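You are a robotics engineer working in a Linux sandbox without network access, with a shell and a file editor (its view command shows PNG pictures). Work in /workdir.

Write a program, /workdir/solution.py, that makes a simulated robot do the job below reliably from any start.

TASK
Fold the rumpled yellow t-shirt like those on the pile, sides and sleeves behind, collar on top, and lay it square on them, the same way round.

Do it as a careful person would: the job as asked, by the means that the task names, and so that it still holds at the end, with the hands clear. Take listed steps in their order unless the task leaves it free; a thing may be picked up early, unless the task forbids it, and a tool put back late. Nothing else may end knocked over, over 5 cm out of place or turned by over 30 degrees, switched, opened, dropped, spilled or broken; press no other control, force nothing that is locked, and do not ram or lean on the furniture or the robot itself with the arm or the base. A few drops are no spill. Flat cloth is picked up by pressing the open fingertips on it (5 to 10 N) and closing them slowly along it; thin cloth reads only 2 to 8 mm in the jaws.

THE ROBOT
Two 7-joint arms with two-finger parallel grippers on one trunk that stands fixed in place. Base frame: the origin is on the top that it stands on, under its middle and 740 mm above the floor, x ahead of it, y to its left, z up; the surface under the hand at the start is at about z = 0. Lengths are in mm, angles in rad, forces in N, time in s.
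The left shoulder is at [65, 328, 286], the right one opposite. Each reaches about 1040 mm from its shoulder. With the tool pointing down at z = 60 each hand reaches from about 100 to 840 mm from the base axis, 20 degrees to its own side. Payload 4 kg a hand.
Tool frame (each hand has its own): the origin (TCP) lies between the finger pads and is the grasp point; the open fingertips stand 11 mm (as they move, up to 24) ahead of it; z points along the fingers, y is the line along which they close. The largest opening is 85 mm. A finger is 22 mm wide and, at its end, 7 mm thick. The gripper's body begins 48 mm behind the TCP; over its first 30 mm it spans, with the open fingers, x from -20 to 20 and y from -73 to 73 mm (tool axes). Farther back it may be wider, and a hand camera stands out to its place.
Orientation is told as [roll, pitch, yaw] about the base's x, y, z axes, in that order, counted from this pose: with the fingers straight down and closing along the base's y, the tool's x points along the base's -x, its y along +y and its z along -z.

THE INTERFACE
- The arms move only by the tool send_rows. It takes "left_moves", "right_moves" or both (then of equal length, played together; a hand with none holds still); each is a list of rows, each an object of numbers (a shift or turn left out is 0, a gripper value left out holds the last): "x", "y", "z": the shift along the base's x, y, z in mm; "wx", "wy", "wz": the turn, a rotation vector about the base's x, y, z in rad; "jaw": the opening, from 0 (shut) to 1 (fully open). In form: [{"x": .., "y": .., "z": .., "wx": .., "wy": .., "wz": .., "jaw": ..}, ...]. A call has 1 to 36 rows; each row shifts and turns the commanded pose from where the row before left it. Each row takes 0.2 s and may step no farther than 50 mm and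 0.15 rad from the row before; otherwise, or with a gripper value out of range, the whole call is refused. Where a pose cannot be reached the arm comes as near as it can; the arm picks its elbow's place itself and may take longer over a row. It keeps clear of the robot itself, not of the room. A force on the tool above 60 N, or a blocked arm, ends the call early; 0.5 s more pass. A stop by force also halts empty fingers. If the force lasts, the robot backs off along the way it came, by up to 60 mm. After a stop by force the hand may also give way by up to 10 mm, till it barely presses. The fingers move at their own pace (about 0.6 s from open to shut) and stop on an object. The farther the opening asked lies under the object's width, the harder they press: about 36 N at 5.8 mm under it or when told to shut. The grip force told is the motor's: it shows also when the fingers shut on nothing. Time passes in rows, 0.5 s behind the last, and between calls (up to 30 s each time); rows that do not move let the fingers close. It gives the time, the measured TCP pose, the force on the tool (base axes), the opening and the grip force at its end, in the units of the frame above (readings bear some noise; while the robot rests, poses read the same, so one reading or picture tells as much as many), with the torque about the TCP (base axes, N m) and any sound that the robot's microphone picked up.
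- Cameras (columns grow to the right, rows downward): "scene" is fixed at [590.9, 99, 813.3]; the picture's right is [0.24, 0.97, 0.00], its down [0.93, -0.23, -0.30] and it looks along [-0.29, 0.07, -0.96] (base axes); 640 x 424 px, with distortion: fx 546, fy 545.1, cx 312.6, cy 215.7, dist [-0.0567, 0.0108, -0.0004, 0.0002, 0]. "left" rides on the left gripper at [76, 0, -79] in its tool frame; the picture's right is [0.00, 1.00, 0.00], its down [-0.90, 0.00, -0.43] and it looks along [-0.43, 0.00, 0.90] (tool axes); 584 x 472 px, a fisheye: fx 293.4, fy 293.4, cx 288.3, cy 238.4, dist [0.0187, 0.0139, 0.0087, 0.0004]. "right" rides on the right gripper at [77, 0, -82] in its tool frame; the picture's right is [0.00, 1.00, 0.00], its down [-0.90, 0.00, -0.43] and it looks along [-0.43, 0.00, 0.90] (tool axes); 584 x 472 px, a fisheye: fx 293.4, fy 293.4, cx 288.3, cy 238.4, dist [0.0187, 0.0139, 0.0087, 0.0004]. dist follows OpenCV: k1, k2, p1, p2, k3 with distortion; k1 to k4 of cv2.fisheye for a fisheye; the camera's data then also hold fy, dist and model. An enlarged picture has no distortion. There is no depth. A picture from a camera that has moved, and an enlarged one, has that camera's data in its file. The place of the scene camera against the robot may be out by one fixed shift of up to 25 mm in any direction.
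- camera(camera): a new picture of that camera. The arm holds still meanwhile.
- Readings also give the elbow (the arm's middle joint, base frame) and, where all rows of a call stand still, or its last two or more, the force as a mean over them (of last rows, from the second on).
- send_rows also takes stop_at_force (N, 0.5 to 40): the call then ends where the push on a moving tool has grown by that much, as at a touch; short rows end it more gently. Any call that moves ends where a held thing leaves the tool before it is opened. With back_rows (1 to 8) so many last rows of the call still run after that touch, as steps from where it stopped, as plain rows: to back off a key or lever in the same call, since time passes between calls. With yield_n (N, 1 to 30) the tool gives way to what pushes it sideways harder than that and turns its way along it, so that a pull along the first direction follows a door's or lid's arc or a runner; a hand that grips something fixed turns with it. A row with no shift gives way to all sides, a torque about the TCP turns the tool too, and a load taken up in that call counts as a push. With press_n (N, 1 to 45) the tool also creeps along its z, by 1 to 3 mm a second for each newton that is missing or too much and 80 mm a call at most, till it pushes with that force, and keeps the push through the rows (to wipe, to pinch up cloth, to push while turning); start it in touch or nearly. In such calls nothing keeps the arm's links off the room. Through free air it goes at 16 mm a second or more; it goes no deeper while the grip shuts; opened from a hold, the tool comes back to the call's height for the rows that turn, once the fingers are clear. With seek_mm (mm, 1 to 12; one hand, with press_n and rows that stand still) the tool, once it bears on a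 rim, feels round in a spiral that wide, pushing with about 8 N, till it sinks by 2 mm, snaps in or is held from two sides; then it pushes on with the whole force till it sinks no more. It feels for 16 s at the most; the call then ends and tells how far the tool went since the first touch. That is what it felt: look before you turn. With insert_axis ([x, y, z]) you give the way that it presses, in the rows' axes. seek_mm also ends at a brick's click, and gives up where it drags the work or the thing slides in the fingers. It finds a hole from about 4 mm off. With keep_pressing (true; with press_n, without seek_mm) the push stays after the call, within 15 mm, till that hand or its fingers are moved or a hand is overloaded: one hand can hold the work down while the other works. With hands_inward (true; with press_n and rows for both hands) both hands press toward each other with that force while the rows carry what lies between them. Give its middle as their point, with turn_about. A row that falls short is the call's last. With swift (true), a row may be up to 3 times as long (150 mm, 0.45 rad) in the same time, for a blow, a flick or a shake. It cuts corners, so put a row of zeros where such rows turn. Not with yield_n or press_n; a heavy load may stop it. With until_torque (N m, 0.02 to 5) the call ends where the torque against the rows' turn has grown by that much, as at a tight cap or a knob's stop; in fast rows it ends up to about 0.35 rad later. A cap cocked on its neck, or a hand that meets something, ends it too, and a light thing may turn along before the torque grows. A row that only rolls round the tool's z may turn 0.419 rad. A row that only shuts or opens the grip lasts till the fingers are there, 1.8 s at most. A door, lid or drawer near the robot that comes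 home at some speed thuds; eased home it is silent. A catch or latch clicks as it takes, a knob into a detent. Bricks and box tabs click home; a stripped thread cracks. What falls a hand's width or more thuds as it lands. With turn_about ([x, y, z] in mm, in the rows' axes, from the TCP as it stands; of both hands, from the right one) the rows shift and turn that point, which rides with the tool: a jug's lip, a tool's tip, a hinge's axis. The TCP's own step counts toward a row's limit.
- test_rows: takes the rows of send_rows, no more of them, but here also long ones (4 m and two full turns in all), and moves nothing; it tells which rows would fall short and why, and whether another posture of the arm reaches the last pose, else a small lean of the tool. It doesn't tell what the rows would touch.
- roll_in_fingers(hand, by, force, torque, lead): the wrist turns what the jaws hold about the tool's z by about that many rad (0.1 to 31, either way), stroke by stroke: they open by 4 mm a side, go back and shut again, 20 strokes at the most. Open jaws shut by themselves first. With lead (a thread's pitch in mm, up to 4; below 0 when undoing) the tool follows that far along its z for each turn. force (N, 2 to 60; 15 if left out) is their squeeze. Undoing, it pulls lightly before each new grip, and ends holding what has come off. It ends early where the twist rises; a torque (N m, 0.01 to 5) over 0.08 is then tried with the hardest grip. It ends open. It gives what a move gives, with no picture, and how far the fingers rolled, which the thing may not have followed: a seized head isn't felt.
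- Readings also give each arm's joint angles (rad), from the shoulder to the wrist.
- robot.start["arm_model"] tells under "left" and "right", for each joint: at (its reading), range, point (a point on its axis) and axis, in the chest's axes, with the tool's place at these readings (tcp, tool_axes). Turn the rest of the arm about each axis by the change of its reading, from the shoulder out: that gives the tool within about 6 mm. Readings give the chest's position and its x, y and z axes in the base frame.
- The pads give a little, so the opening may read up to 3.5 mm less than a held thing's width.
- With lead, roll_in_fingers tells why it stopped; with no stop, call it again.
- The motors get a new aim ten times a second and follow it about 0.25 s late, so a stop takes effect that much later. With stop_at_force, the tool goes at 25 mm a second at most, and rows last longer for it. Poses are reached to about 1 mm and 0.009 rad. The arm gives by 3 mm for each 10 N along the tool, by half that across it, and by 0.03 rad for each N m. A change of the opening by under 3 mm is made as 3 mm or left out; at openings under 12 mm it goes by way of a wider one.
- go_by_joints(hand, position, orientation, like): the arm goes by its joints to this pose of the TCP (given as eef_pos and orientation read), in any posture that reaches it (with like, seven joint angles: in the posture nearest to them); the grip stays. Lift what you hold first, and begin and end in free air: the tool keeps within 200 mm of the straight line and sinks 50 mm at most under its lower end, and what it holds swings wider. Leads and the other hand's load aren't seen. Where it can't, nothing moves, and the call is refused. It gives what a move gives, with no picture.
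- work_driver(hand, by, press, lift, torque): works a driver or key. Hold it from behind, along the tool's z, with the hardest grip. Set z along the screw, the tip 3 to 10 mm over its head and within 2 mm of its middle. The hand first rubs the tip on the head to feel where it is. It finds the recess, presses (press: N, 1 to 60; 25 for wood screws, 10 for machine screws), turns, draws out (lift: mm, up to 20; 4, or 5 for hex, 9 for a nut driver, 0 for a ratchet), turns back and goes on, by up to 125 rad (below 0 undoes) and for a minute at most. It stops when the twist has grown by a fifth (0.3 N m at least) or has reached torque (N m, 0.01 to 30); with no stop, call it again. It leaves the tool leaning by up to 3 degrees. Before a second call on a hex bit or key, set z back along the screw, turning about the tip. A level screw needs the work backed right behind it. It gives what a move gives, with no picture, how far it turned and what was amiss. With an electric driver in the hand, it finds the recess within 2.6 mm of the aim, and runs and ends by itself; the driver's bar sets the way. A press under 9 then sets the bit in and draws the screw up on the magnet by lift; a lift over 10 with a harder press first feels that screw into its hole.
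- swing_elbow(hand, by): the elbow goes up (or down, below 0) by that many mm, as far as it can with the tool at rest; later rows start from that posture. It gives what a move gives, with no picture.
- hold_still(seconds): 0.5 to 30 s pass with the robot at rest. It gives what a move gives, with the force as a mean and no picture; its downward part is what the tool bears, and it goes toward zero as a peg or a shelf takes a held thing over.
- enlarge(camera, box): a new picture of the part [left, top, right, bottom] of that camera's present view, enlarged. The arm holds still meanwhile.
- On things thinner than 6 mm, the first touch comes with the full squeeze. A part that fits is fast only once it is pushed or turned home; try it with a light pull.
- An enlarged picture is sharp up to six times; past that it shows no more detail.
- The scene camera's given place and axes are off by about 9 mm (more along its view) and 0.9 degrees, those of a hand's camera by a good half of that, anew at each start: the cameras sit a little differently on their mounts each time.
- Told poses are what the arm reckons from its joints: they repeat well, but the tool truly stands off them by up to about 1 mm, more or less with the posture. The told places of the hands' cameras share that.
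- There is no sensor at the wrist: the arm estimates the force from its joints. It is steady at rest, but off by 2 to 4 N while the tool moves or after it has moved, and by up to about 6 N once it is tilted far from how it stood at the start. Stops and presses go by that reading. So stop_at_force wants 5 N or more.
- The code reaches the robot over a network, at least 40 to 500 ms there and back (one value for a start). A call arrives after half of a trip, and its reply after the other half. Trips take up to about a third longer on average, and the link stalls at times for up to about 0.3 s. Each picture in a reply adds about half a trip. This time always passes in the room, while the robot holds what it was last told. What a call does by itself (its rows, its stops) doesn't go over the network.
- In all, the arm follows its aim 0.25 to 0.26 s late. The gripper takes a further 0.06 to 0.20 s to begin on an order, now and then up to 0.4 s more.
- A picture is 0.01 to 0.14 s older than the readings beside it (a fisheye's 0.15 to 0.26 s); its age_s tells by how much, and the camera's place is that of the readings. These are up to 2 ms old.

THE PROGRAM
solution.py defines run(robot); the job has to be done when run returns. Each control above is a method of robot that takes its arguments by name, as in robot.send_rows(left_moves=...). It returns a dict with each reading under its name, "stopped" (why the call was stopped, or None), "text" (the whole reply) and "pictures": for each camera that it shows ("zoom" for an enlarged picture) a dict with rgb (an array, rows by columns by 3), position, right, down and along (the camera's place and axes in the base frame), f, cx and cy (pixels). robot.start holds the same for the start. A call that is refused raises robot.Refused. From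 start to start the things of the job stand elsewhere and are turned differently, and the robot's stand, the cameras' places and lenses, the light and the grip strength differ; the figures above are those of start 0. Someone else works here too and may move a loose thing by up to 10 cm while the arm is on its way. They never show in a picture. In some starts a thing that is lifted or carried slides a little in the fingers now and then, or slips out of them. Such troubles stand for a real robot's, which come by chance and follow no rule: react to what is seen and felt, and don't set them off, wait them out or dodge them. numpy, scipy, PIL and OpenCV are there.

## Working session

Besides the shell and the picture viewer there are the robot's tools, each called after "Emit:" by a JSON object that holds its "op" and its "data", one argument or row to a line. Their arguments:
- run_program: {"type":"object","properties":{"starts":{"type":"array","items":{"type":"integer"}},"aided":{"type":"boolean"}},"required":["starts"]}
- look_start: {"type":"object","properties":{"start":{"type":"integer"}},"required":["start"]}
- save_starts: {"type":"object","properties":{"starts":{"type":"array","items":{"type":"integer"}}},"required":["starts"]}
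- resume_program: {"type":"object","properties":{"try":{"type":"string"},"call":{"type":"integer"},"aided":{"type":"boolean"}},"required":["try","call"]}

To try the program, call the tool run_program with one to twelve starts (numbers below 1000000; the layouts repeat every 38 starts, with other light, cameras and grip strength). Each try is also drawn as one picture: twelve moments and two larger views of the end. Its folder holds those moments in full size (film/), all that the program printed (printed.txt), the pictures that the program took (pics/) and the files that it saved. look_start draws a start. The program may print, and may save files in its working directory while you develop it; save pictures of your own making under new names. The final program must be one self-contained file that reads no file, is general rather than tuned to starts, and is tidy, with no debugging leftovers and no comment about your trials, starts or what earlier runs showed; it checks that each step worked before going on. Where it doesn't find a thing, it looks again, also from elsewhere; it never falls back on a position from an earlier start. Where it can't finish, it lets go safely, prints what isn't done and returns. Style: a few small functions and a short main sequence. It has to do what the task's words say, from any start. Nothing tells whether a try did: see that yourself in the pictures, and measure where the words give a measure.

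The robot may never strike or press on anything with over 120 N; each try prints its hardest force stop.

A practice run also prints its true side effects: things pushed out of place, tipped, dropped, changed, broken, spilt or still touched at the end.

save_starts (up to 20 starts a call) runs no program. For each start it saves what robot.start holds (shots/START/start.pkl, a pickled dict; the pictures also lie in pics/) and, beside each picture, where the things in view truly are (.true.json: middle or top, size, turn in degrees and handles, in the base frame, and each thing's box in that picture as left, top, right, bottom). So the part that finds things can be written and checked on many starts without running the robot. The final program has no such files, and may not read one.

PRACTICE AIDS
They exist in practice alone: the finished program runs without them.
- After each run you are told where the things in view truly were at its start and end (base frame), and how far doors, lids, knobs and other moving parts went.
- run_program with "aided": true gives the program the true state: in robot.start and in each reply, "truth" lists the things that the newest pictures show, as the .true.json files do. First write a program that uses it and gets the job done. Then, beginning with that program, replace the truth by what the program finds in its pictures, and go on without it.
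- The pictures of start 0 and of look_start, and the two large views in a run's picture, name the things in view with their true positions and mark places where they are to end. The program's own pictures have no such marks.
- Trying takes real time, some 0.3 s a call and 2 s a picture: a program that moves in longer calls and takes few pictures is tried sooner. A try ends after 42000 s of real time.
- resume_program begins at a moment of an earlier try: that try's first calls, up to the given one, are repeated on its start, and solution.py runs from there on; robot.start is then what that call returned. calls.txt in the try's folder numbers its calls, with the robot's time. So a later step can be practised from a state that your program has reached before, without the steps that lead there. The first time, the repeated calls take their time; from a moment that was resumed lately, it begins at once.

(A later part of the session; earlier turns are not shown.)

View /workdir/tmp/v.png

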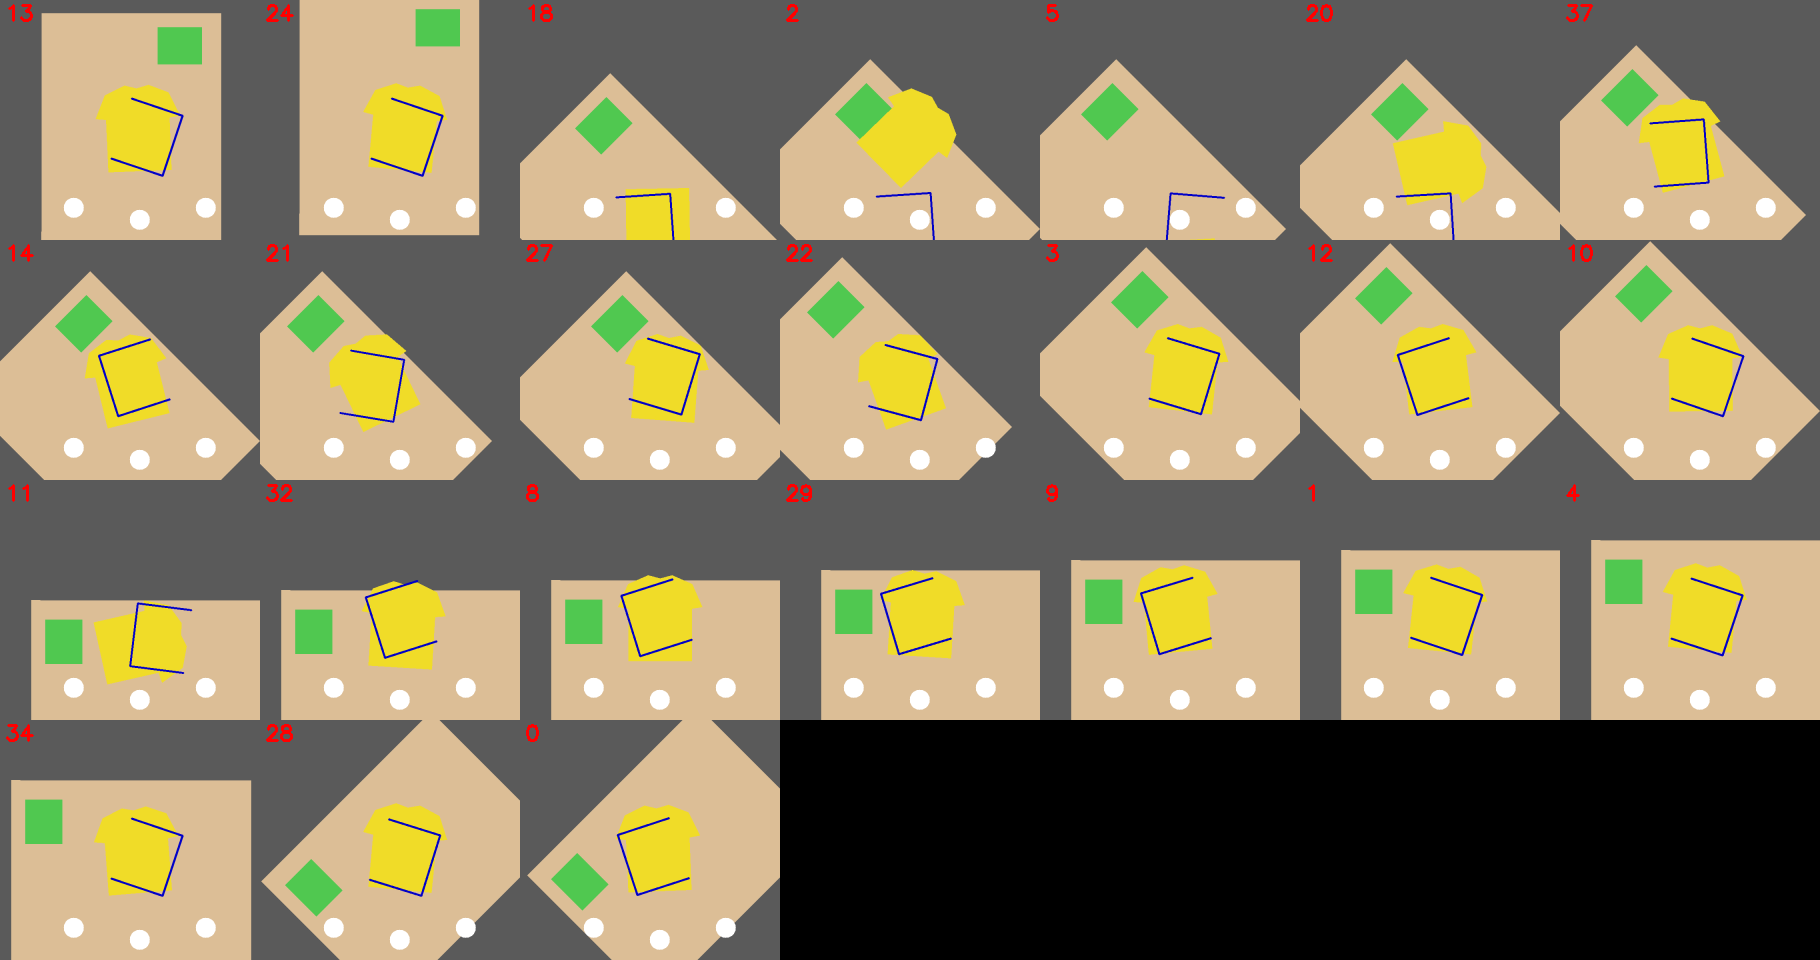

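```bash
cd /workdir; ls -la . dev tmp | head -120; wc -l dev/*.py
```

```text
.:
total 52
drwxr-xr-x  8 agent agent  4096 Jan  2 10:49 .
drwxr-xr-x 22 root  root   4096 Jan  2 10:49 ..
drwxr-xr-x  3 agent agent  4096 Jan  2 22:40 dev
drwxr-xr-x  2 agent agent  4096 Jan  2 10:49 pics
drwxr-xr-x 42 agent agent  4096 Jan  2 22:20 runs
drwxr-xr-x 40 agent agent  4096 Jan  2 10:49 shots
-rw-r--r--  1 agent agent 20093 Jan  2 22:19 solution.py
drwxr-xr-x  3 agent agent  4096 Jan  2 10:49 start0
drwxr-xr-x  2 agent agent  4096 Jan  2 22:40 tmp

dev:
total 104
drwxr-xr-x 3 agent agent  4096 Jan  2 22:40 .
drwxr-xr-x 8 agent agent  4096 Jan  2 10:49 ..
-rw-r--r-- 1 agent agent  1283 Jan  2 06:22 e2.py
-rw-r--r-- 1 agent agent  1656 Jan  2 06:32 e3.py
-rw-r--r-- 1 agent agent  7568 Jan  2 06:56 e4.py
-rw-r--r-- 1 agent agent  8543 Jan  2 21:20 e5.py
-rw-r--r-- 1 agent agent  2692 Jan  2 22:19 e6.py
-rw-r--r-- 1 agent agent  4238 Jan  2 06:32 lib0.py
-rw-r--r-- 1 agent agent   589 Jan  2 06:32 mk.py
-rw-r--r-- 1 agent agent   734 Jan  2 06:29 mont.py
drwxr-xr-x 2 agent agent  4096 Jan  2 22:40 old
-rw-r--r-- 1 agent agent  1067 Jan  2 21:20 p0_debug.py
-rw-r--r-- 1 agent agent  4625 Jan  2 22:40 p1_vision.py
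-rw-r--r-- 1 agent agent 12983 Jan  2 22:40 p2_motion.py
-rw-r--r-- 1 agent agent  7598 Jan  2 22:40 p3_look.py
-rw-r--r-- 1 agent agent  5127 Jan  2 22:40 p4_plan.py

tmp:
total 7440
drwxr-xr-x 2 agent agent    4096 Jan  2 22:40 .
drwxr-xr-x 8 agent agent    4096 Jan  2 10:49 ..
-rw-r--r-- 1 agent agent    1274 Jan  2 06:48 geo.py
-rw-r--r-- 1 agent agent    6680 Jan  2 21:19 layouts.pkl
-rw-r--r-- 1 agent agent 2284257 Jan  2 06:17 ma.png
-rw-r--r-- 1 agent agent 2137741 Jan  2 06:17 mb.png
-rw-r--r-- 1 agent agent    2443 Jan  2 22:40 plan.py
-rw-r--r-- 1 agent agent    1025 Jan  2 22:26 pr.py
-rw-r--r-- 1 agent agent  196073 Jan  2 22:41 v.png
-rw-r--r-- 1 agent agent 2967956 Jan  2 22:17 v2.png
   26 dev/e2.py
   38 dev/e3.py
  143 dev/e4.py
  160 dev/e5.py
   42 dev/e6.py
   74 dev/lib0.py
   11 dev/mk.py
   14 dev/mont.py
   14 dev/p0_debug.py
  120 dev/p1_vision.py
  247 dev/p2_motion.py
  151 dev/p3_look.py
   90 dev/p4_plan.py
 1130 total
```

```bash
cd /workdir/dev; cat p1_vision.py p0_debug.py p2_motion.py
```

```text
"""Fold the rumpled yellow t-shirt like those on the pile and lay it on them."""
import cv2
import numpy as np
from scipy import ndimage
from scipy.spatial.transform import Rotation

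HANDS = ('left', 'right')
CELL, ORIGIN, SHAPE = 2.0, np.array([-260.0, -800.0]), (740, 800)
GRID = ORIGIN + CELL * np.moveaxis(np.indices(SHAPE), 0, -1)
UNSEEN, OTHER, WOOD, YELLOW, PILE = range(5)


def unit(v):
    return v / (np.linalg.norm(v, axis=-1, keepdims=True) + 1e-9)


def heading(v):
    return np.arctan2(v[..., 1], v[..., 0])


def toward(angle):
    return np.stack([np.cos(angle), np.sin(angle)], -1)


def left_of(v):
    return np.stack([-v[..., 1], v[..., 0]], -1)


def length(v):
    return np.linalg.norm(v, axis=-1)


def wrap(angle):
    return (angle + np.pi) % (2 * np.pi) - np.pi


def turned(v, angle):
    return v * np.cos(angle)[..., None] + left_of(v) * np.sin(angle)[..., None]


def excess(amount, scale):
    """A cost that is 0 up to a limit and 1 where the limit is passed by scale."""
    return (np.maximum(amount, 0) / scale) ** 2


# ---------------------------------------------------------------- pictures

def project(pic, points):
    """Pixel places of points in the base frame; negative where a point can't be seen."""
    d = points - pic['position']
    x, y, z = d @ pic['right'], d @ pic['down'], d @ pic['along']
    off_axis = np.arctan2(np.hypot(x, y), z)
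    scale = off_axis * np.polyval([*pic['dist'][::-1], 1], off_axis ** 2) / (np.hypot(x, y) + 1e-9)
    seen = off_axis < 1.3
    u, v = pic['f'] * x * scale + pic['cx'], pic['fy'] * y * scale + pic['cy']
    return np.where(seen, u, -99).astype('f4'), np.where(seen, v, -99).astype('f4')


def from_above(pic, image, z, blend=cv2.INTER_NEAREST):
    """An image that goes with the picture, as a map of the level plane at height z."""
    return cv2.remap(image, *project(pic, np.dstack([GRID, np.full(SHAPE, z)])), blend)


def hsv_of(pic):
    return cv2.split(cv2.cvtColor(cv2.GaussianBlur(pic['rgb'].astype('f4') / 255, (0, 0), 0.7), cv2.COLOR_RGB2HSV))


def label(pic):
    """Sort the pixels by colour. Colours count from the table's, which takes out a colour cast."""
    hue, sat, val = hsv_of(pic)
    tint, level = hue + 25 * sat, sat + 0.6 * val
    woody = (hue > 15) & (tint < 52) & (sat > 0.2) & (sat < 0.56) & (level > 0.7)
    if woody.sum() < 500:
        return np.full(hue.shape, UNSEEN, 'u1')
    wood_hue, wood_sat, wood_tint, wood_level = (np.median(a[woody]) for a in (hue, sat, tint, level))
    labels = np.full(hue.shape, OTHER, 'u1')
    labels[(abs(tint - wood_tint) < 11) & (level > wood_level - 0.19) & (sat < wood_sat + 0.2)] = WOOD
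    vivid = sat > np.interp(val, [0.15, 0.6, 0.85, 0.96], [0.55, 0.33, 0.22, 0.08])
    labels[(tint > wood_tint + 9.5) & (hue > wood_hue + 4) & (hue < 72) & vivid] = YELLOW
    labels[(val > 0.97) & (sat < 0.12)] = YELLOW
    labels[(hue > 85) & (hue < 250) & (sat > np.interp(val, [0.6, 0.9], [0.2, 0.12])) & (val > 0.2)] = PILE
    rows, columns = np.indices(hue.shape)
    labels[(rows > pic['cy'] + 0.17 * pic['f']) | (np.hypot(rows - pic['cy'], columns - pic['cx']) > pic['f'])] = UNSEEN
    return labels


def blob(mask):
    """The largest patch of a map, with its holes filled."""
    mask = cv2.morphologyEx(mask.astype('u1'), cv2.MORPH_OPEN, np.ones((3, 3), 'u1'))
    count, parts, stats, _ = cv2.connectedComponentsWithStats(mask)
    if count < 2:
        return mask > 0
    return ndimage.binary_fill_holes(parts == 1 + np.argmax(stats[1:, cv2.CC_STAT_AREA]))


def area(mask):
    return mask.sum() * CELL ** 2


def outline(mask):
    """The rim of a patch as points 2 mm apart, counter-clockwise."""
    rim = max(cv2.findContours(mask.astype('u1'), cv2.RETR_EXTERNAL, cv2.CHAIN_APPROX_NONE)[0], key=len)
    rim = ndimage.gaussian_filter1d(ORIGIN + CELL * rim[:, 0, ::-1], 1.0, axis=0, mode='wrap')
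    if np.sum(left_of(rim) * np.roll(rim, -1, 0)) < 0:
        rim = rim[::-1]
    rim = np.vstack([rim, rim[:1]])
    run = np.r_[0, np.cumsum(length(np.diff(rim, axis=0)))]
    at = np.arange(0, run[-1], 2.0)
    return np.column_stack([np.interp(at, run, rim[:, i]) for i in (0, 1)])


def bends(rim, span=12):
    """For each point of a rim, how far it turns there (convex above 0) and the outward direction."""
    before, after = unit(rim - np.roll(rim, span, 0)), unit(np.roll(rim, -span, 0) - rim)
    return wrap(heading(after) - heading(before)), -left_of(unit(before + after))


def corners(rim, least=0.6):
    turn, _ = bends(rim)
    return np.flatnonzero((turn == ndimage.maximum_filter1d(turn, 21, mode='wrap')) & (turn > least))
import time as _time  #D
_T0 = _time.time(); _N = [0]; CFG = {}  #D
def log(*a):  #D
    with open('log.txt', 'a') as f: print(*[np.round(x, 2).tolist() if isinstance(x, (np.ndarray, float)) else x for x in a], file=f)  #D
def show(name, pic, mask=None, marks=(), z=4):  #D
    im = from_above(pic, pic['rgb'], z, cv2.INTER_LINEAR)[..., ::-1].copy()  #D
    if mask is not None: cv2.drawContours(im, cv2.findContours(mask.astype('u1'), cv2.RETR_EXTERNAL, cv2.CHAIN_APPROX_NONE)[0], -1, (255, 0, 0), 1)  #D
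    for m in marks: cv2.circle(im, tuple(int(v) for v in ((np.array(m)[:2] - ORIGIN) / CELL)[::-1]), 3, (0, 0, 255), -1)  #D
    c = np.argwhere(mask).mean(0).astype(int) if mask is not None and mask.any() else np.array([330, 400])  #D
    im = np.pad(im, ((160, 160), (160, 160), (0, 0)))[c[0]:c[0] + 320, c[1]:c[1] + 320][::-1, ::-1]  #D
    _N[0] += 1; cv2.imwrite(f'd{_N[0]:02d}_{name}.png', im)  #D
def truth(tag, r):  #D
    for t in r.get('truth', []):  #D
        log('   TRUE', tag, *[f'{k}={v}' for k, v in t.items() if k not in ('box', 'tilt')])  #D


# ---------------------------------------------------------------- the arms

class Trouble(Exception):
    """A step went wrong; the shirt has to be looked at afresh."""


def pose(xy, z, yaw=0.0, lean=(0.0, 0.0), jaw=0.0):
    """A hand's aim, or an array of them. lean is the level direction of the fingers, as long as their tilt."""
    xy, lean = np.asarray(xy, float), np.asarray(lean, float)
    return np.stack(np.broadcast_arrays(xy[..., 0], xy[..., 1], z, yaw, lean[..., 0], lean[..., 1], jaw), -1)


def turn_of(aim):
    tilt = np.stack([aim[..., 5], -aim[..., 4], 0 * aim[..., 3]], -1)
    return Rotation.from_rotvec(tilt) * Rotation.from_rotvec(aim[..., 3:4] * [0, 0, 1])


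def raised(level, angle):
    """The direction that rises by an angle from a level one."""
    return np.concatenate([unit(level) * np.cos(angle)[..., None], np.sin(angle)[..., None]], -1)


def between(a, b, shares):
    return a[..., None, :] + (b - a)[..., None, :] * np.array(shares)[:, None]


class Arm:
    """The build of one arm: what it reaches and where its links then are, with the elbow up."""

    def __init__(self, start, hand):
        model = start['arm_model'][hand]
        joints = np.array(model['point'])
        self.shoulder = np.r_[joints[0, :2], joints[1, 2]] + start['chest position']
        self.foot = self.shoulder[:2]
        self.upper, self.fore, self.hand = length(np.diff([*joints[1::2], model['tcp']], axis=0))

    def elbow_and_wrist(self, aims):
        wrist = aims[..., :3] - self.hand * raised(aims[..., 4:6], length(aims[..., 4:6]) - np.pi / 2)
        out = wrist - self.shoulder
        span = length(out)
        kink = np.arccos(np.clip((span ** 2 + self.upper ** 2 - self.fore ** 2) / (2 * span * self.upper), -1, 1))
        return self.shoulder + self.upper * raised(out[..., :2], np.arcsin(out[..., 2] / span) + kink), wrist

    def shortfall(self, aims):
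        """By about how many mm each aim lies beyond what shoulder, elbow and wrist allow."""
        elbow, wrist = self.elbow_and_wrist(aims)
        span = length(wrist - self.shoulder)
        bend = np.arccos(np.clip(np.sum(unit(wrist - elbow) * unit(aims[..., :3] - wrist), -1), -1, 1))
        return np.maximum.reduce([span - (self.upper + self.fore - 17), 262 - span, 300 * (bend - 1.8), 0 * span])

    def within_reach(self, aims):
        """The aims, each leant from or toward the shoulder as little as reaching it takes."""
        flat = aims.reshape(-1, 7).copy()
        out = flat[:, :2] - self.foot
        step = unit(out) * np.where(length(out) > 400, 0.025, -0.012)[:, None]
        short = np.arange(len(flat))
        for _ in range(50):
            short = short[self.shortfall(flat[short]) > 0]
            if not len(short):
                break
            flat[short, 4:6] += step[short]
        return flat.reshape(aims.shape)

    def free_yaw(self, aims):
        """The yaw at which the last joint stands in the middle of its range."""
        return heading(self.elbow_and_wrist(aims)[1][..., :2] - self.foot) + np.pi

    def spine(self, aims):
        """Points along the arm, from the fingers back."""
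        elbow, wrist = self.elbow_and_wrist(aims)
        return np.concatenate([between(aims[..., :3], wrist, [0.15, 0.45, 0.75, 1]),
                               between(wrist, elbow, [0.25, 0.5, 0.75, 1]),
                               between(elbow, self.shoulder, [0.25, 0.5, 0.75])], -2)


class Arms:
    """Both arms: their readings, moves through lists of aims, and their cameras."""

    def __init__(self, robot):
        self.robot, self.now = robot, robot.start
        self.arm = {h: Arm(robot.start, h) for h in HANDS}
        self.posts = np.array([robot.start['chest position'][:2], *(a.foot for a in self.arm.values())])
        self.yaw, self.jaw = dict.fromkeys(HANDS, np.pi), dict.fromkeys(HANDS, 1.0)
        self.camera_error = {h: np.zeros(3) for h in HANDS}

    def turn(self, hand):
        return Rotation.from_euler('xyz', self.now[hand + '_orientation'])

    def at(self, hand, shift=(0, 0, 0), z=None, jaw=None):
        """The hand's present pose as an aim, with the given changes."""
        fingers, place = self.turn(hand).apply([0, 0, -1]), np.add(self.now[hand + '_eef_pos'], shift)
        aim = pose(place[:2], place[2] if z is None else z, 0, unit(fingers[:2]) * np.arccos(min(-fingers[2], 1)),
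                   self.jaw[hand] if jaw is None else jaw)
        aim[3] = self.yaw[hand] + wrap((turn_of(aim).inv() * self.turn(hand)).as_rotvec()[2] - self.yaw[hand])
        return aim

    def holds(self, hand):
        return self.now[hand + '_gripper_width'] > 1.0

    def rows(self, legs, step):
        """Rows that take the hands through the legs, each a dict with an aim for every hand that moves."""
        last = {h: self.at(h) for h in legs[0]}
        sent, rows = dict(last), {h: [] for h in last}
        for leg in legs:
            for count in range(1, 200):
                paths = {h: np.vstack([sent[h], self.arm[h].within_reach(np.linspace(last[h], aim, count + 1)[1:])])
                         for h, aim in leg.items()}
                steps = {h: np.hstack([np.diff(p[:, :3], axis=0), (turn_of(p[1:]) * turn_of(p[:-1]).inv()).as_rotvec()])
                         for h, p in paths.items()}
                if all(length(s[:, :3]).max() <= step and length(s[:, 3:]).max() <= 0.145 for s in steps.values()):
                    break
            for h, aim in leg.items():
                rows[h] += [dict(zip(('x', 'y', 'z', 'wx', 'wy', 'wz', 'jaw'), map(float, [*s, aim[6]]))) for s in steps[h]]
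                sent[h], last[h] = paths[h][-1], aim
        return rows

    def move(self, *legs, step=48, **options):
        """Go through the legs; tells whether the hands got to the end."""
        rows = self.rows(legs, step)
        for h, aim in legs[-1].items():
            self.jaw[h] = aim[6]
        for first in range(0, len(rows[next(iter(rows))]), 36):
            self.now = self.robot.send_rows(**{h + '_moves': r[first:first + 36] for h, r in rows.items()}, **options)
            self.note(len(rows[next(iter(rows))][first:first + 36]))  #D
            for h in rows:
                self.yaw[h] = self.arm[h].free_yaw(self.at(h))
            if self.now['stopped'] or 'out of reach' in self.now['text']:
                return False
        return True

    def note(self, n=0):  #D
        import inspect; r = self.now  #D
        extra = [l[:230] for l in r['text'].split('\n') if not l.startswith(('left_', 'right_', 'chest', 'time', 'left joints', 'right joints'))]  #D
        log(f"  {inspect.stack()[2].function}[{n}] t={r['time']} r={_time.time() - _T0:.0f}", *[f"{h[0]}:{np.round(r[h + '_eef_pos']).astype(int).tolist()} F{np.round(r[h + '_wrist_force']).astype(int).tolist()} w{r[h + '_gripper_width']} q{r[h + '_joint angles'][2]:.1f},{r[h + '_joint angles'][6]:.1f}" for h in HANDS], *extra)  #D

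    def rest_aim(self, hand):
        return pose(self.arm[hand].foot * [1, 1.15] + [330, 0], 400, np.pi, jaw=1)

    def unwind(self):
        """Bring both arms into a posture with the elbow up and the last joint free to turn either way."""
        for hand in HANDS:
            self.now = self.robot.go_by_joints(hand=hand, position=self.rest_aim(hand)[:3].tolist(),
                                               orientation=[0, 0, np.pi], like=[0, 0.3, 0, 1.4, 0, 1.4, 0])
            self.yaw[hand] = np.pi

    def picture(self, hand):
        """A labelled picture from the hand's camera, with the robot's own links blanked out."""
        pic = dict(self.robot.camera(camera=hand)['pictures'][hand])
        pic['position'] = pic['position'] - self.turn(hand).apply(self.camera_error[hand])
        pic['labels'] = label(pic)
        links = [[[*self.posts[0], 0], [*self.posts[0], 600]]]
        for h, arm in self.arm.items():
            joints = [[*arm.foot, 0], arm.shoulder, self.now[h + '_elbow'], arm.elbow_and_wrist(self.at(h))[1]]
            links += zip(joints, joints[1:] + [self.at(h)[:3]] * (h != hand))
        points = np.vstack([np.linspace(a, b, 12) for a, b in links])
        for u, v, far in zip(*project(pic, points), length(points - pic['position'])):
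            if u != -99:
                cv2.circle(pic['labels'], (int(u), int(v)), int(pic['f'] * 62 / far), UNSEEN, -1)
        return pic


# ---------------------------------------------------------------- choosing how to move

TWISTS = np.array([0, 0.4, -0.4, 0.8, -0.8])


def best_yaws(arm, path, other):
    """Of the yaws that make much the same grip, the best for the wrist's range, a level pinch and the other hand."""
    off = path[..., 3] - arm.free_yaw(path)
    twists = np.tile(TWISTS, 2)
    middle = (off.max(-1) + off.min(-1))[..., None] / 2
    shifts = wrap(middle + twists + np.repeat([0, np.pi], len(TWISTS))) - middle
    yaws = path[..., None, :, 3] + shifts[..., None]
    cost = excess(abs(off[..., None, :] + shifts[..., None]).max(-1) - 2.6, 0.15) + excess(abs(twists), 0.5)
    cost += excess(abs(np.sum(left_of(toward(yaws[..., 0])) * path[..., :1, 4:6], -1)) - 0.04, 0.08)
    if other is not None:
        gap = (other - path)[..., None, :, :2]
        camera = yaws + np.pi - heading(gap)
        cost += excess(100 * np.cos(camera) + 50 * abs(np.sin(camera)) - length(gap) / 2, 8).max(-1)
    return np.take_along_axis(shifts, cost.argmin(-1)[..., None], -1), cost.min(-1)


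def fitted(arms, wishes):
    """The hands' paths as the arms can follow them, and how awkward that is; under about 3 is easy."""
    paths = {h: arms.arm[h].within_reach(wish) for h, wish in wishes.items()}
    spines = {h: arms.arm[h].spine(path) for h, path in paths.items()}
    cost = 0
    for hand, path in paths.items():
        shift, yaw_cost = best_yaws(arms.arm[hand], path, next((p for h, p in paths.items() if h != hand), None))
        path[..., 3] += shift
        forced = length(path[..., 4:6] - wishes[hand][..., 4:6])
        cost += yaw_cost + excess(forced[..., 0], 0.25) + excess(forced[..., -1], 0.6) + excess(forced.max(-1), 1.0)
        cost += excess(arms.arm[hand].shortfall(path).max(-1), 4)
        to_posts = length(spines[hand][..., None, :2] - arms.posts)
        cost += excess(125 - to_posts[..., 0].min((-1, -2)), 15) + excess(140 - to_posts[..., :3, 1:].min((-1, -2, -3)), 15)
    if len(paths) == 2:
        gaps = length(spines['left'][..., :, None, :] - spines['right'][..., None, :, :]).min((-1, -2, -3))
        apart = length(paths['left'][..., :2] - paths['right'][..., :2]).min(-1)
        cost += excess(np.clip(apart, 135, 165) - gaps, 28)
    return paths, cost


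def ways(arms, track):
    """Both ways to share a track's grips out among the hands. A track holds aims by station and by grip."""
    return [fitted(arms, {h: track[..., i, :] for i, h in enumerate(hands[:track.shape[-2]])})
            for hands in (HANDS, HANDS[::-1])]


def awkward(arms, track):
    return np.minimum(*(cost for _, cost in ways(arms, track)))


def easiest(arms, track):
    return min(ways(arms, track), key=lambda way: way[1])[0]


def placed(track, place):
    """A track given in a frame of its own, in the base frame. A place is x, y and a heading, or an array of them."""
    place = place[..., None, None, :]
    return pose(turned(track[..., :2], place[..., 2]) + place[..., :2], track[..., 2], track[..., 3] + place[..., 2],
                turned(track[..., 4:6], place[..., 2]))


def folding(grips, ends, outs, land, pull=0.0, stations=7):
    """A track that takes each grip, pinched along its outward direction, over in an arch to its end."""
    way = ends - grips
    start = grips - unit(way) * pull
    t = np.linspace(0, np.pi, stations)[:, None]
    arch = pose(start + (ends - unit(way) * pull - start) * (1 - np.cos(t[..., None])) / 2,
                30 + (land - 30) * t / np.pi + 0.375 * length(way) * np.sin(t), heading(outs) + np.pi / 2)
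    return np.concatenate([pose(grips, 29, heading(outs) + np.pi / 2)[None], arch[int(pull == 0):]])


def carrying(grips, outs, start, end, hang, floor=0.0, tilt=0.3):
    """A track that lifts cloth by grips fixed in a frame, takes the frame from start to end and lays the cloth
    down behind it, moving along the frame's x."""
    start, end = np.broadcast_arrays(start, end)
    end = np.concatenate([end[..., :2], start[..., 2:] + wrap(end[..., 2:] - start[..., 2:])], -1)
    back = np.array([hang + 45, hang - 10, hang / 2, 30, 0])
    z = np.r_[29, floor + np.r_[[hang + 45] * 4, hang - 15, hang / 2 + 15, 45, 32]]
    lean = tilt * np.array([0, 0, 0, 0, 0, 0.2, 0.6, 1, 1])
    lay = end[..., None, :] - back[:, None] * np.concatenate([toward(end[..., 2]), 0 * end[..., :1]], -1)[..., None, :]
    places = np.concatenate([between(start, lay[..., 0, :], [0, 0, 1 / 3, 2 / 3]), lay], -2)
    held = pose(grips, z[:, None], heading(outs) + np.pi / 2, lean[:, None, None] * [-1, 0])
    return placed(held[:, None], places)[..., 0, :, :]
```

```bash
cd /workdir/dev; cat p3_look.py p4_plan.py; cat mk.py
```

```text
# ---------------------------------------------------------------- looking

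LOOK_HEIGHT = 470
SURVEY = np.array([[400.0, 0], [700, 0], [480, 330], [480, -330]])


def look(arms, spot):
    """A picture from each hand, with both pointing at the table beside a spot."""
    ahead = unit(sum(unit(spot - arm.foot) for arm in arms.arm.values()))
    tilt = np.arange(0, 0.9, 0.02)
    views = {}
    for hand, side in zip(HANDS, (130, -130)):
        target = spot + side * left_of(ahead)
        out = unit(target - arms.arm[hand].foot)
        aims = pose(target - LOOK_HEIGHT * np.sin(tilt)[:, None] * out, LOOK_HEIGHT * np.cos(tilt),
                    np.pi + heading(ahead), tilt[:, None] * out, 1)
        views[hand] = aims[np.argmin(arms.arm[hand].shortfall(aims))]
    arms.move(views)
    return [arms.picture(h) for h in HANDS]


def patch(pics, kind, z):
    """Where some picture shows that kind of thing at height z, and none shows the bare table."""
    maps = np.array([from_above(p, p['labels'], z) for p in pics])
    wholes = np.array([blob(m == kind) for m in maps])
    return blob(wholes.any(0) & ~np.any((maps == WOOD) & ~wholes, 0))


def find(arms, kind, spot, z):
    """Pictures from above the shirt or the pile and its patch; it is sought at the spot, then all over the table."""
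    for spot in [spot, *SURVEY]:
        for _ in range(3):
            pics = look(arms, spot)
            mask = patch(pics, kind, z)
            if area(mask) < 4000:
                break
            if length(GRID[mask].mean(0) - spot) < 70:
                return pics, mask
            spot = GRID[mask].mean(0)
    raise Trouble('the shirt is not to be seen' if kind == YELLOW else 'the pile is not to be seen')


def calibrate(arms, hand, spot):
    """Find how the hand's camera sits off its told place: it looks down from one point, turned both ways."""
    foot = arms.arm[hand].foot
    eye = foot + unit(spot - foot) * np.clip(length(spot - foot), 330, 470)
    row, column = ((eye - ORIGIN) / CELL).astype(int)
    seen, turns = [], []
    for yaw in heading(eye - foot) + np.pi + np.array([-1.5, 1.5]):
        arms.move({hand: pose(eye + 76 * toward(yaw), 420, yaw, jaw=1)})
        pic = arms.picture(hand)
        view = np.log(from_above(pic, pic['rgb'], 0, cv2.INTER_LINEAR)[row - 80:row + 80, column - 80:column + 80] + 10.0)
        seen.append((view - cv2.GaussianBlur(view, (0, 0), 8)).astype('f4'))
        turns.append(arms.turn(hand).as_matrix()[:2, :2])
    arms.move({hand: arms.rest_aim(hand)})
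    match = cv2.matchTemplate(seen[0], seen[1][20:-20, 20:-20], cv2.TM_CCOEFF_NORMED)
    shift = CELL * (np.array(np.unravel_index(match.argmax(), match.shape)) - 20)
    log('calib', hand, np.linalg.solve(turns[0] - turns[1], shift), float(match.max()))  #D
    if match.max() > 0.4:
        arms.camera_error[hand][:2] += np.linalg.solve(turns[0] - turns[1], shift)


def table_room(pics, posts):
    """A map of how far each point lies inside the table's edge."""
    maps = np.array([from_above(p, p['labels'], 0) for p in pics])
    top = np.sum(maps >= WOOD, 0) > np.sum(maps == OTHER, 0)
    top = blob(cv2.morphologyEx(top.astype('u1'), cv2.MORPH_OPEN, np.ones((15, 15), 'u1')))
    cells = np.vstack([np.argwhere(top), (posts - [60, 0] - ORIGIN) / CELL])
    top = cv2.fillConvexPoly(np.zeros(SHAPE, 'u1'), cv2.convexHull(cells[:, ::-1].astype('i4')), 1)
    return CELL * (ndimage.distance_transform_edt(top) - ndimage.distance_transform_edt(1 - top))


class Pile:
    """The top shirt of the pile: its middle, size and height, and the direction in which its collar lies."""

    def __init__(self, pics):
        tops = []
        for pic in pics:
            hue, cloth = hsv_of(pic)[0], pic['labels'] == PILE
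            tops.append((cloth & (abs(hue - np.median(hue[cloth])) < 35) if cloth.any() else cloth).astype('u1'))
        heights = np.arange(20.0, 110, 4)
        pairs = [[from_above(p, t, z) > 0 for p, t in zip(pics, tops)] for z in heights]
        best = np.argmax([(a & b).sum() / max((a | b).sum(), 1) for a, b in pairs])
        points = GRID[blob(pairs[best][0] & pairs[best][1])]
        if len(points) * CELL ** 2 < 15000:
            raise Trouble('the pile is not clearly to be seen')
        middle, size, angle = cv2.minAreaRect(points.astype('f4'))
        axis = toward(np.radians(angle) + np.pi / 2 * (size[1] > size[0]))
        self.middle, self.width, self.long = np.array(middle), min(size) + 3 * CELL, max(size) + 4 * CELL
        along = (points - self.middle) @ axis
        self.up = axis * np.sign(np.sum(along < along.min() + 20) - np.sum(along > along.max() - 20))
        self.top = heights[best] + 8
        log('pile', self.middle, self.width, self.long, self.top, np.degrees(heading(self.up)))  #D

    def distance(self, points):
        d = points - self.middle
        return np.maximum(abs(d @ self.up) - self.long / 2, abs(d @ left_of(self.up)) - self.width / 2)


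class Shirt:
    """The shirt as last seen, in a frame at the middle of its hem: x toward the collar, y across."""

    def __init__(self, arms, spot, z=4):
        self.arms, self.middle = arms, spot
        self.origin, self.up = spot, toward(0.0)
        self.see(z)

    def see(self, z=4):
        self.pics, self.mask = find(self.arms, YELLOW, self.middle, z)
        self.middle, self.outline = GRID[self.mask].mean(0), outline(self.mask)
        show(__import__('inspect').stack()[1 + (self.origin is not None and __import__('inspect').stack()[1].function == '__init__')].function, self.pics[0], self.mask, z=z)  #D

    @property
    def place(self):
        return np.r_[self.origin, heading(self.up)]

    @property
    def rim(self):
        return turned(self.outline - self.origin, -heading(self.up))

    def edges(self, level):
        """The right and the left edge at that distance from the hem."""
        cut = self.rim[abs(self.rim[:, 0] - level) < 4, 1]
        return np.array([cut.min(), cut.max()]) if len(cut) else np.zeros(2)

    def find_hem(self, least, depth=140):
        """Set the frame at the squarest end that is at least that wide; tells how well it fills a rectangle."""
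        points, best = GRID[self.mask], 0
        for up in toward(np.radians(np.arange(0, 360, 1.5))):
            along, across = self.outline @ up, self.outline @ left_of(up)
            end = across[along < along.min() + depth]
            fill = np.sum(points @ up < along.min() + depth) * CELL ** 2 / (depth * np.ptp(end))
            if np.ptp(end) > least and fill > best:
                best, self.up = fill, up
                self.origin = up * along.min() + left_of(up) * (end.min() + end.max()) / 2
        return best

    def align(self, levels, middles):
        """Set the frame's x on a line through the given middles, and its origin on the hem."""
        slope, offset = np.polyfit(levels, middles, 1)
        self.origin, self.up = self.origin + offset * left_of(self.up), unit(self.up + slope * left_of(self.up))
        self.origin = self.origin + self.up * self.rim[abs(self.rim[:, 1]) < 60, 0].min()

    def print_patch(self, z=4):
        """The dark print on the chest, which marks the front."""
        inside = ndimage.binary_erosion(ndimage.binary_closing(self.mask, iterations=10), iterations=2)
        pic = max(self.pics, key=lambda p: np.sum(from_above(p, p['labels'], z)[inside] == YELLOW))
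        green = from_above(pic, pic['rgb'][..., 1].astype('f4'), z, cv2.INTER_LINEAR)
        return inside & (from_above(pic, pic['labels'], z) != YELLOW) & (green < 0.8 * np.median(green[inside]))


# ---------------------------------------------------------------- where to work

SIDES = np.array([-1.0, 1.0])
DIAGONALS = unit(np.array([[1.0, -1], [1, 1]]))
SLEEVE_DROP = 0.65


class Bench:
    """The table, the pile, and the place at which the shirt is best spread out and folded."""

    def __init__(self, arms, room, pile):
        self.arms, self.room_map, self.pile = arms, room, pile
        self.half, self.long = 0.85 * pile.width, 1.92 * pile.long
        self.site = self.best_place(self.flat_room, self.folding_cost)

    def room(self, points):
        cells = np.clip(((points - ORIGIN) / CELL).astype(int), 0, np.array(SHAPE) - 1)
        return self.room_map[cells[..., 0], cells[..., 1]]

    def crowding(self, place, shape, give):
        """How badly a shape, given by its left half in shirt sizes, lies over the table's edge or on other things."""
        half = np.array(shape) * [self.long, self.half]
        points = turned(np.vstack([half, half * [1, -1]]), place[..., 2:]) + place[..., None, :2]
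        to_posts = length(points[..., None, :] - self.arms.posts).min(-1)
        return (excess(25 - self.room(points), np.tile(give, 2)).sum(-1)
                + excess(40 - self.pile.distance(points).min(-1), 20) + excess(75 - to_posts.min(-1), 20))

    def flat_room(self, place):
        shape = [[0, 0], [0, 1], [0.2, 1], [0.4, 1], [0.6, 1], [0.68, 1.35], [0.88, 1], [1, 0.35]]
        return self.crowding(place, shape, [40, 18, 40, 40, 30, 45, 90, 90])

    def hem_room(self, place):
        return self.crowding(place, [[0, 0], [0, 1], [0.2, 1], [0.4, 1], [0.62, 1.2], [0.62, 0]], [40, 15, 50, 70, 200, 200])

    def best_place(self, room, cost):
        """Search for the place of the hem and the collar's direction with the least crowding and cost."""
        chance = np.random.default_rng(0)
        places = chance.uniform([0, -500, -np.pi], [850, 500, np.pi], (30000, 3))
        to_shoulders = [length(places[:, :2] - arm.foot) for arm in self.arms.arm.values()]
        places = places[np.argsort(room(places) + excess(np.max(to_shoulders, 0) - 720, 50), kind='stable')[:1000]]
        for spread in (50, 25, 12, 6):
            places = places[np.argsort(room(places) + cost(places))[:12]]
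            places = np.vstack([places, chance.normal(np.repeat(places, 20, 0), [spread, spread, spread / 250])])
        total = room(places) + cost(places)
        log('place', places[np.argmin(total)] * [1, 1, 57.3], 'room', float(room(places)[np.argmin(total)]), 'total', float(total.min()))  #D
        return places[np.argmin(total)]

    def hem_grips(self):
        return np.outer(SIDES, [0, self.half - 10])

    def lay_by_hem(self, start, place, hang):
        return carrying(self.hem_grips(), DIAGONALS, start, place + [0, 0, np.pi], hang)

    def packet_track(self, start, width, hang, hands=2, turn_over=True):
        """The track that takes the packet by its fold, at start and pointing into it, on to the pile."""
        grips = np.outer(SIDES, [0, width / 2 - 20]) if hands == 2 else np.zeros((1, 2))
        end = np.r_[self.pile.middle - self.pile.up * (self.pile.long / 2 - 25), heading(-self.pile.up)]
        return carrying(grips, grips * 0 + [1, 0], start + [0, 0, 0 if turn_over else np.pi], end, hang, self.pile.top + 6, 0.5)

    def folding_cost(self, place, parts=False):
        """How awkward all steps from laying the shirt out to stacking it are at a place."""
        line = self.pile.width / 2
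        steps = [self.lay_by_hem(place + [0, 0, np.pi], place, self.long)[..., :3:-1, :, :]]
        for side in SIDES:
            grips = np.array([[30, self.half - 8], [0.72 * self.long, 1.28 * self.half]])
            ends = grips * [1, -1] + [0, 2 * line + 30]
            steps.append(placed(folding(grips * [1, side], ends * [1, side], grips * 0 + [0, side], 34, stations=4), place))
        grips = np.outer(SIDES, [0, line - 20]) + [15, 0]
        steps.append(placed(folding(grips, grips + [0.8 * self.long, 0], grips * 0 + [-1, 0], 42, stations=4), place))
        fold = np.concatenate([place[..., :2] + toward(place[..., 2]) * self.long / 2, place[..., 2:]], -1)
        two, one = (awkward(self.arms, self.packet_track(fold, 2 * line, self.pile.long, n)) for n in (2, 1))
        costs = [awkward(self.arms, step) for step in steps] + [np.minimum(two, one + ONE_HAND)]
        if parts: return costs + [two, one]  #D
        return sum(costs)

    def regrip_cost(self, place):
        """How awkward it is to pinch the hem's corners at a place, with the worse choice of hands."""
        pinch_there = self.lay_by_hem(place + [0, 0, np.pi], place, 200)[..., :2, :, :]
        return sum(cost for _, cost in ways(self.arms, pinch_there))

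    def open_track(self, start, width, place):
        """The track that lays the shirt, held by its sleeves, with its hem at a place."""
        drop = SLEEVE_DROP * self.long
        end = np.concatenate([place[..., :2] + toward(place[..., 2]) * drop, place[..., 2:]], -1)
        return carrying(np.outer(SIDES, [0, width / 2]), DIAGONALS * [0, 1], start, end, drop + 20, tilt=0)


ONE_HAND = 10
import sys,pickle,json
# mk.py lib exp start1,start2..  -> solution.py with VAR lookup
starts=[int(s) for s in sys.argv[-1].split(',')]
keys={}
for i,s in enumerate(starts):
    d=pickle.load(open(f'/workdir/shots/{s}/start.pkl','rb'))
    keys[round(float(d['pictures']['scene']['position'][0]*7+d['pictures']['scene']['position'][1]))]=i
src=''.join(open(f).read()+'\n' for f in sys.argv[1:-1])
src+=f"\ndef variant(robot):\n    p=robot.start['pictures']['scene']['position']\n    return {keys}.get(round(float(p[0]*7+p[1])),0)\n"
open('/workdir/solution.py','w').write(src)
print(keys)
```

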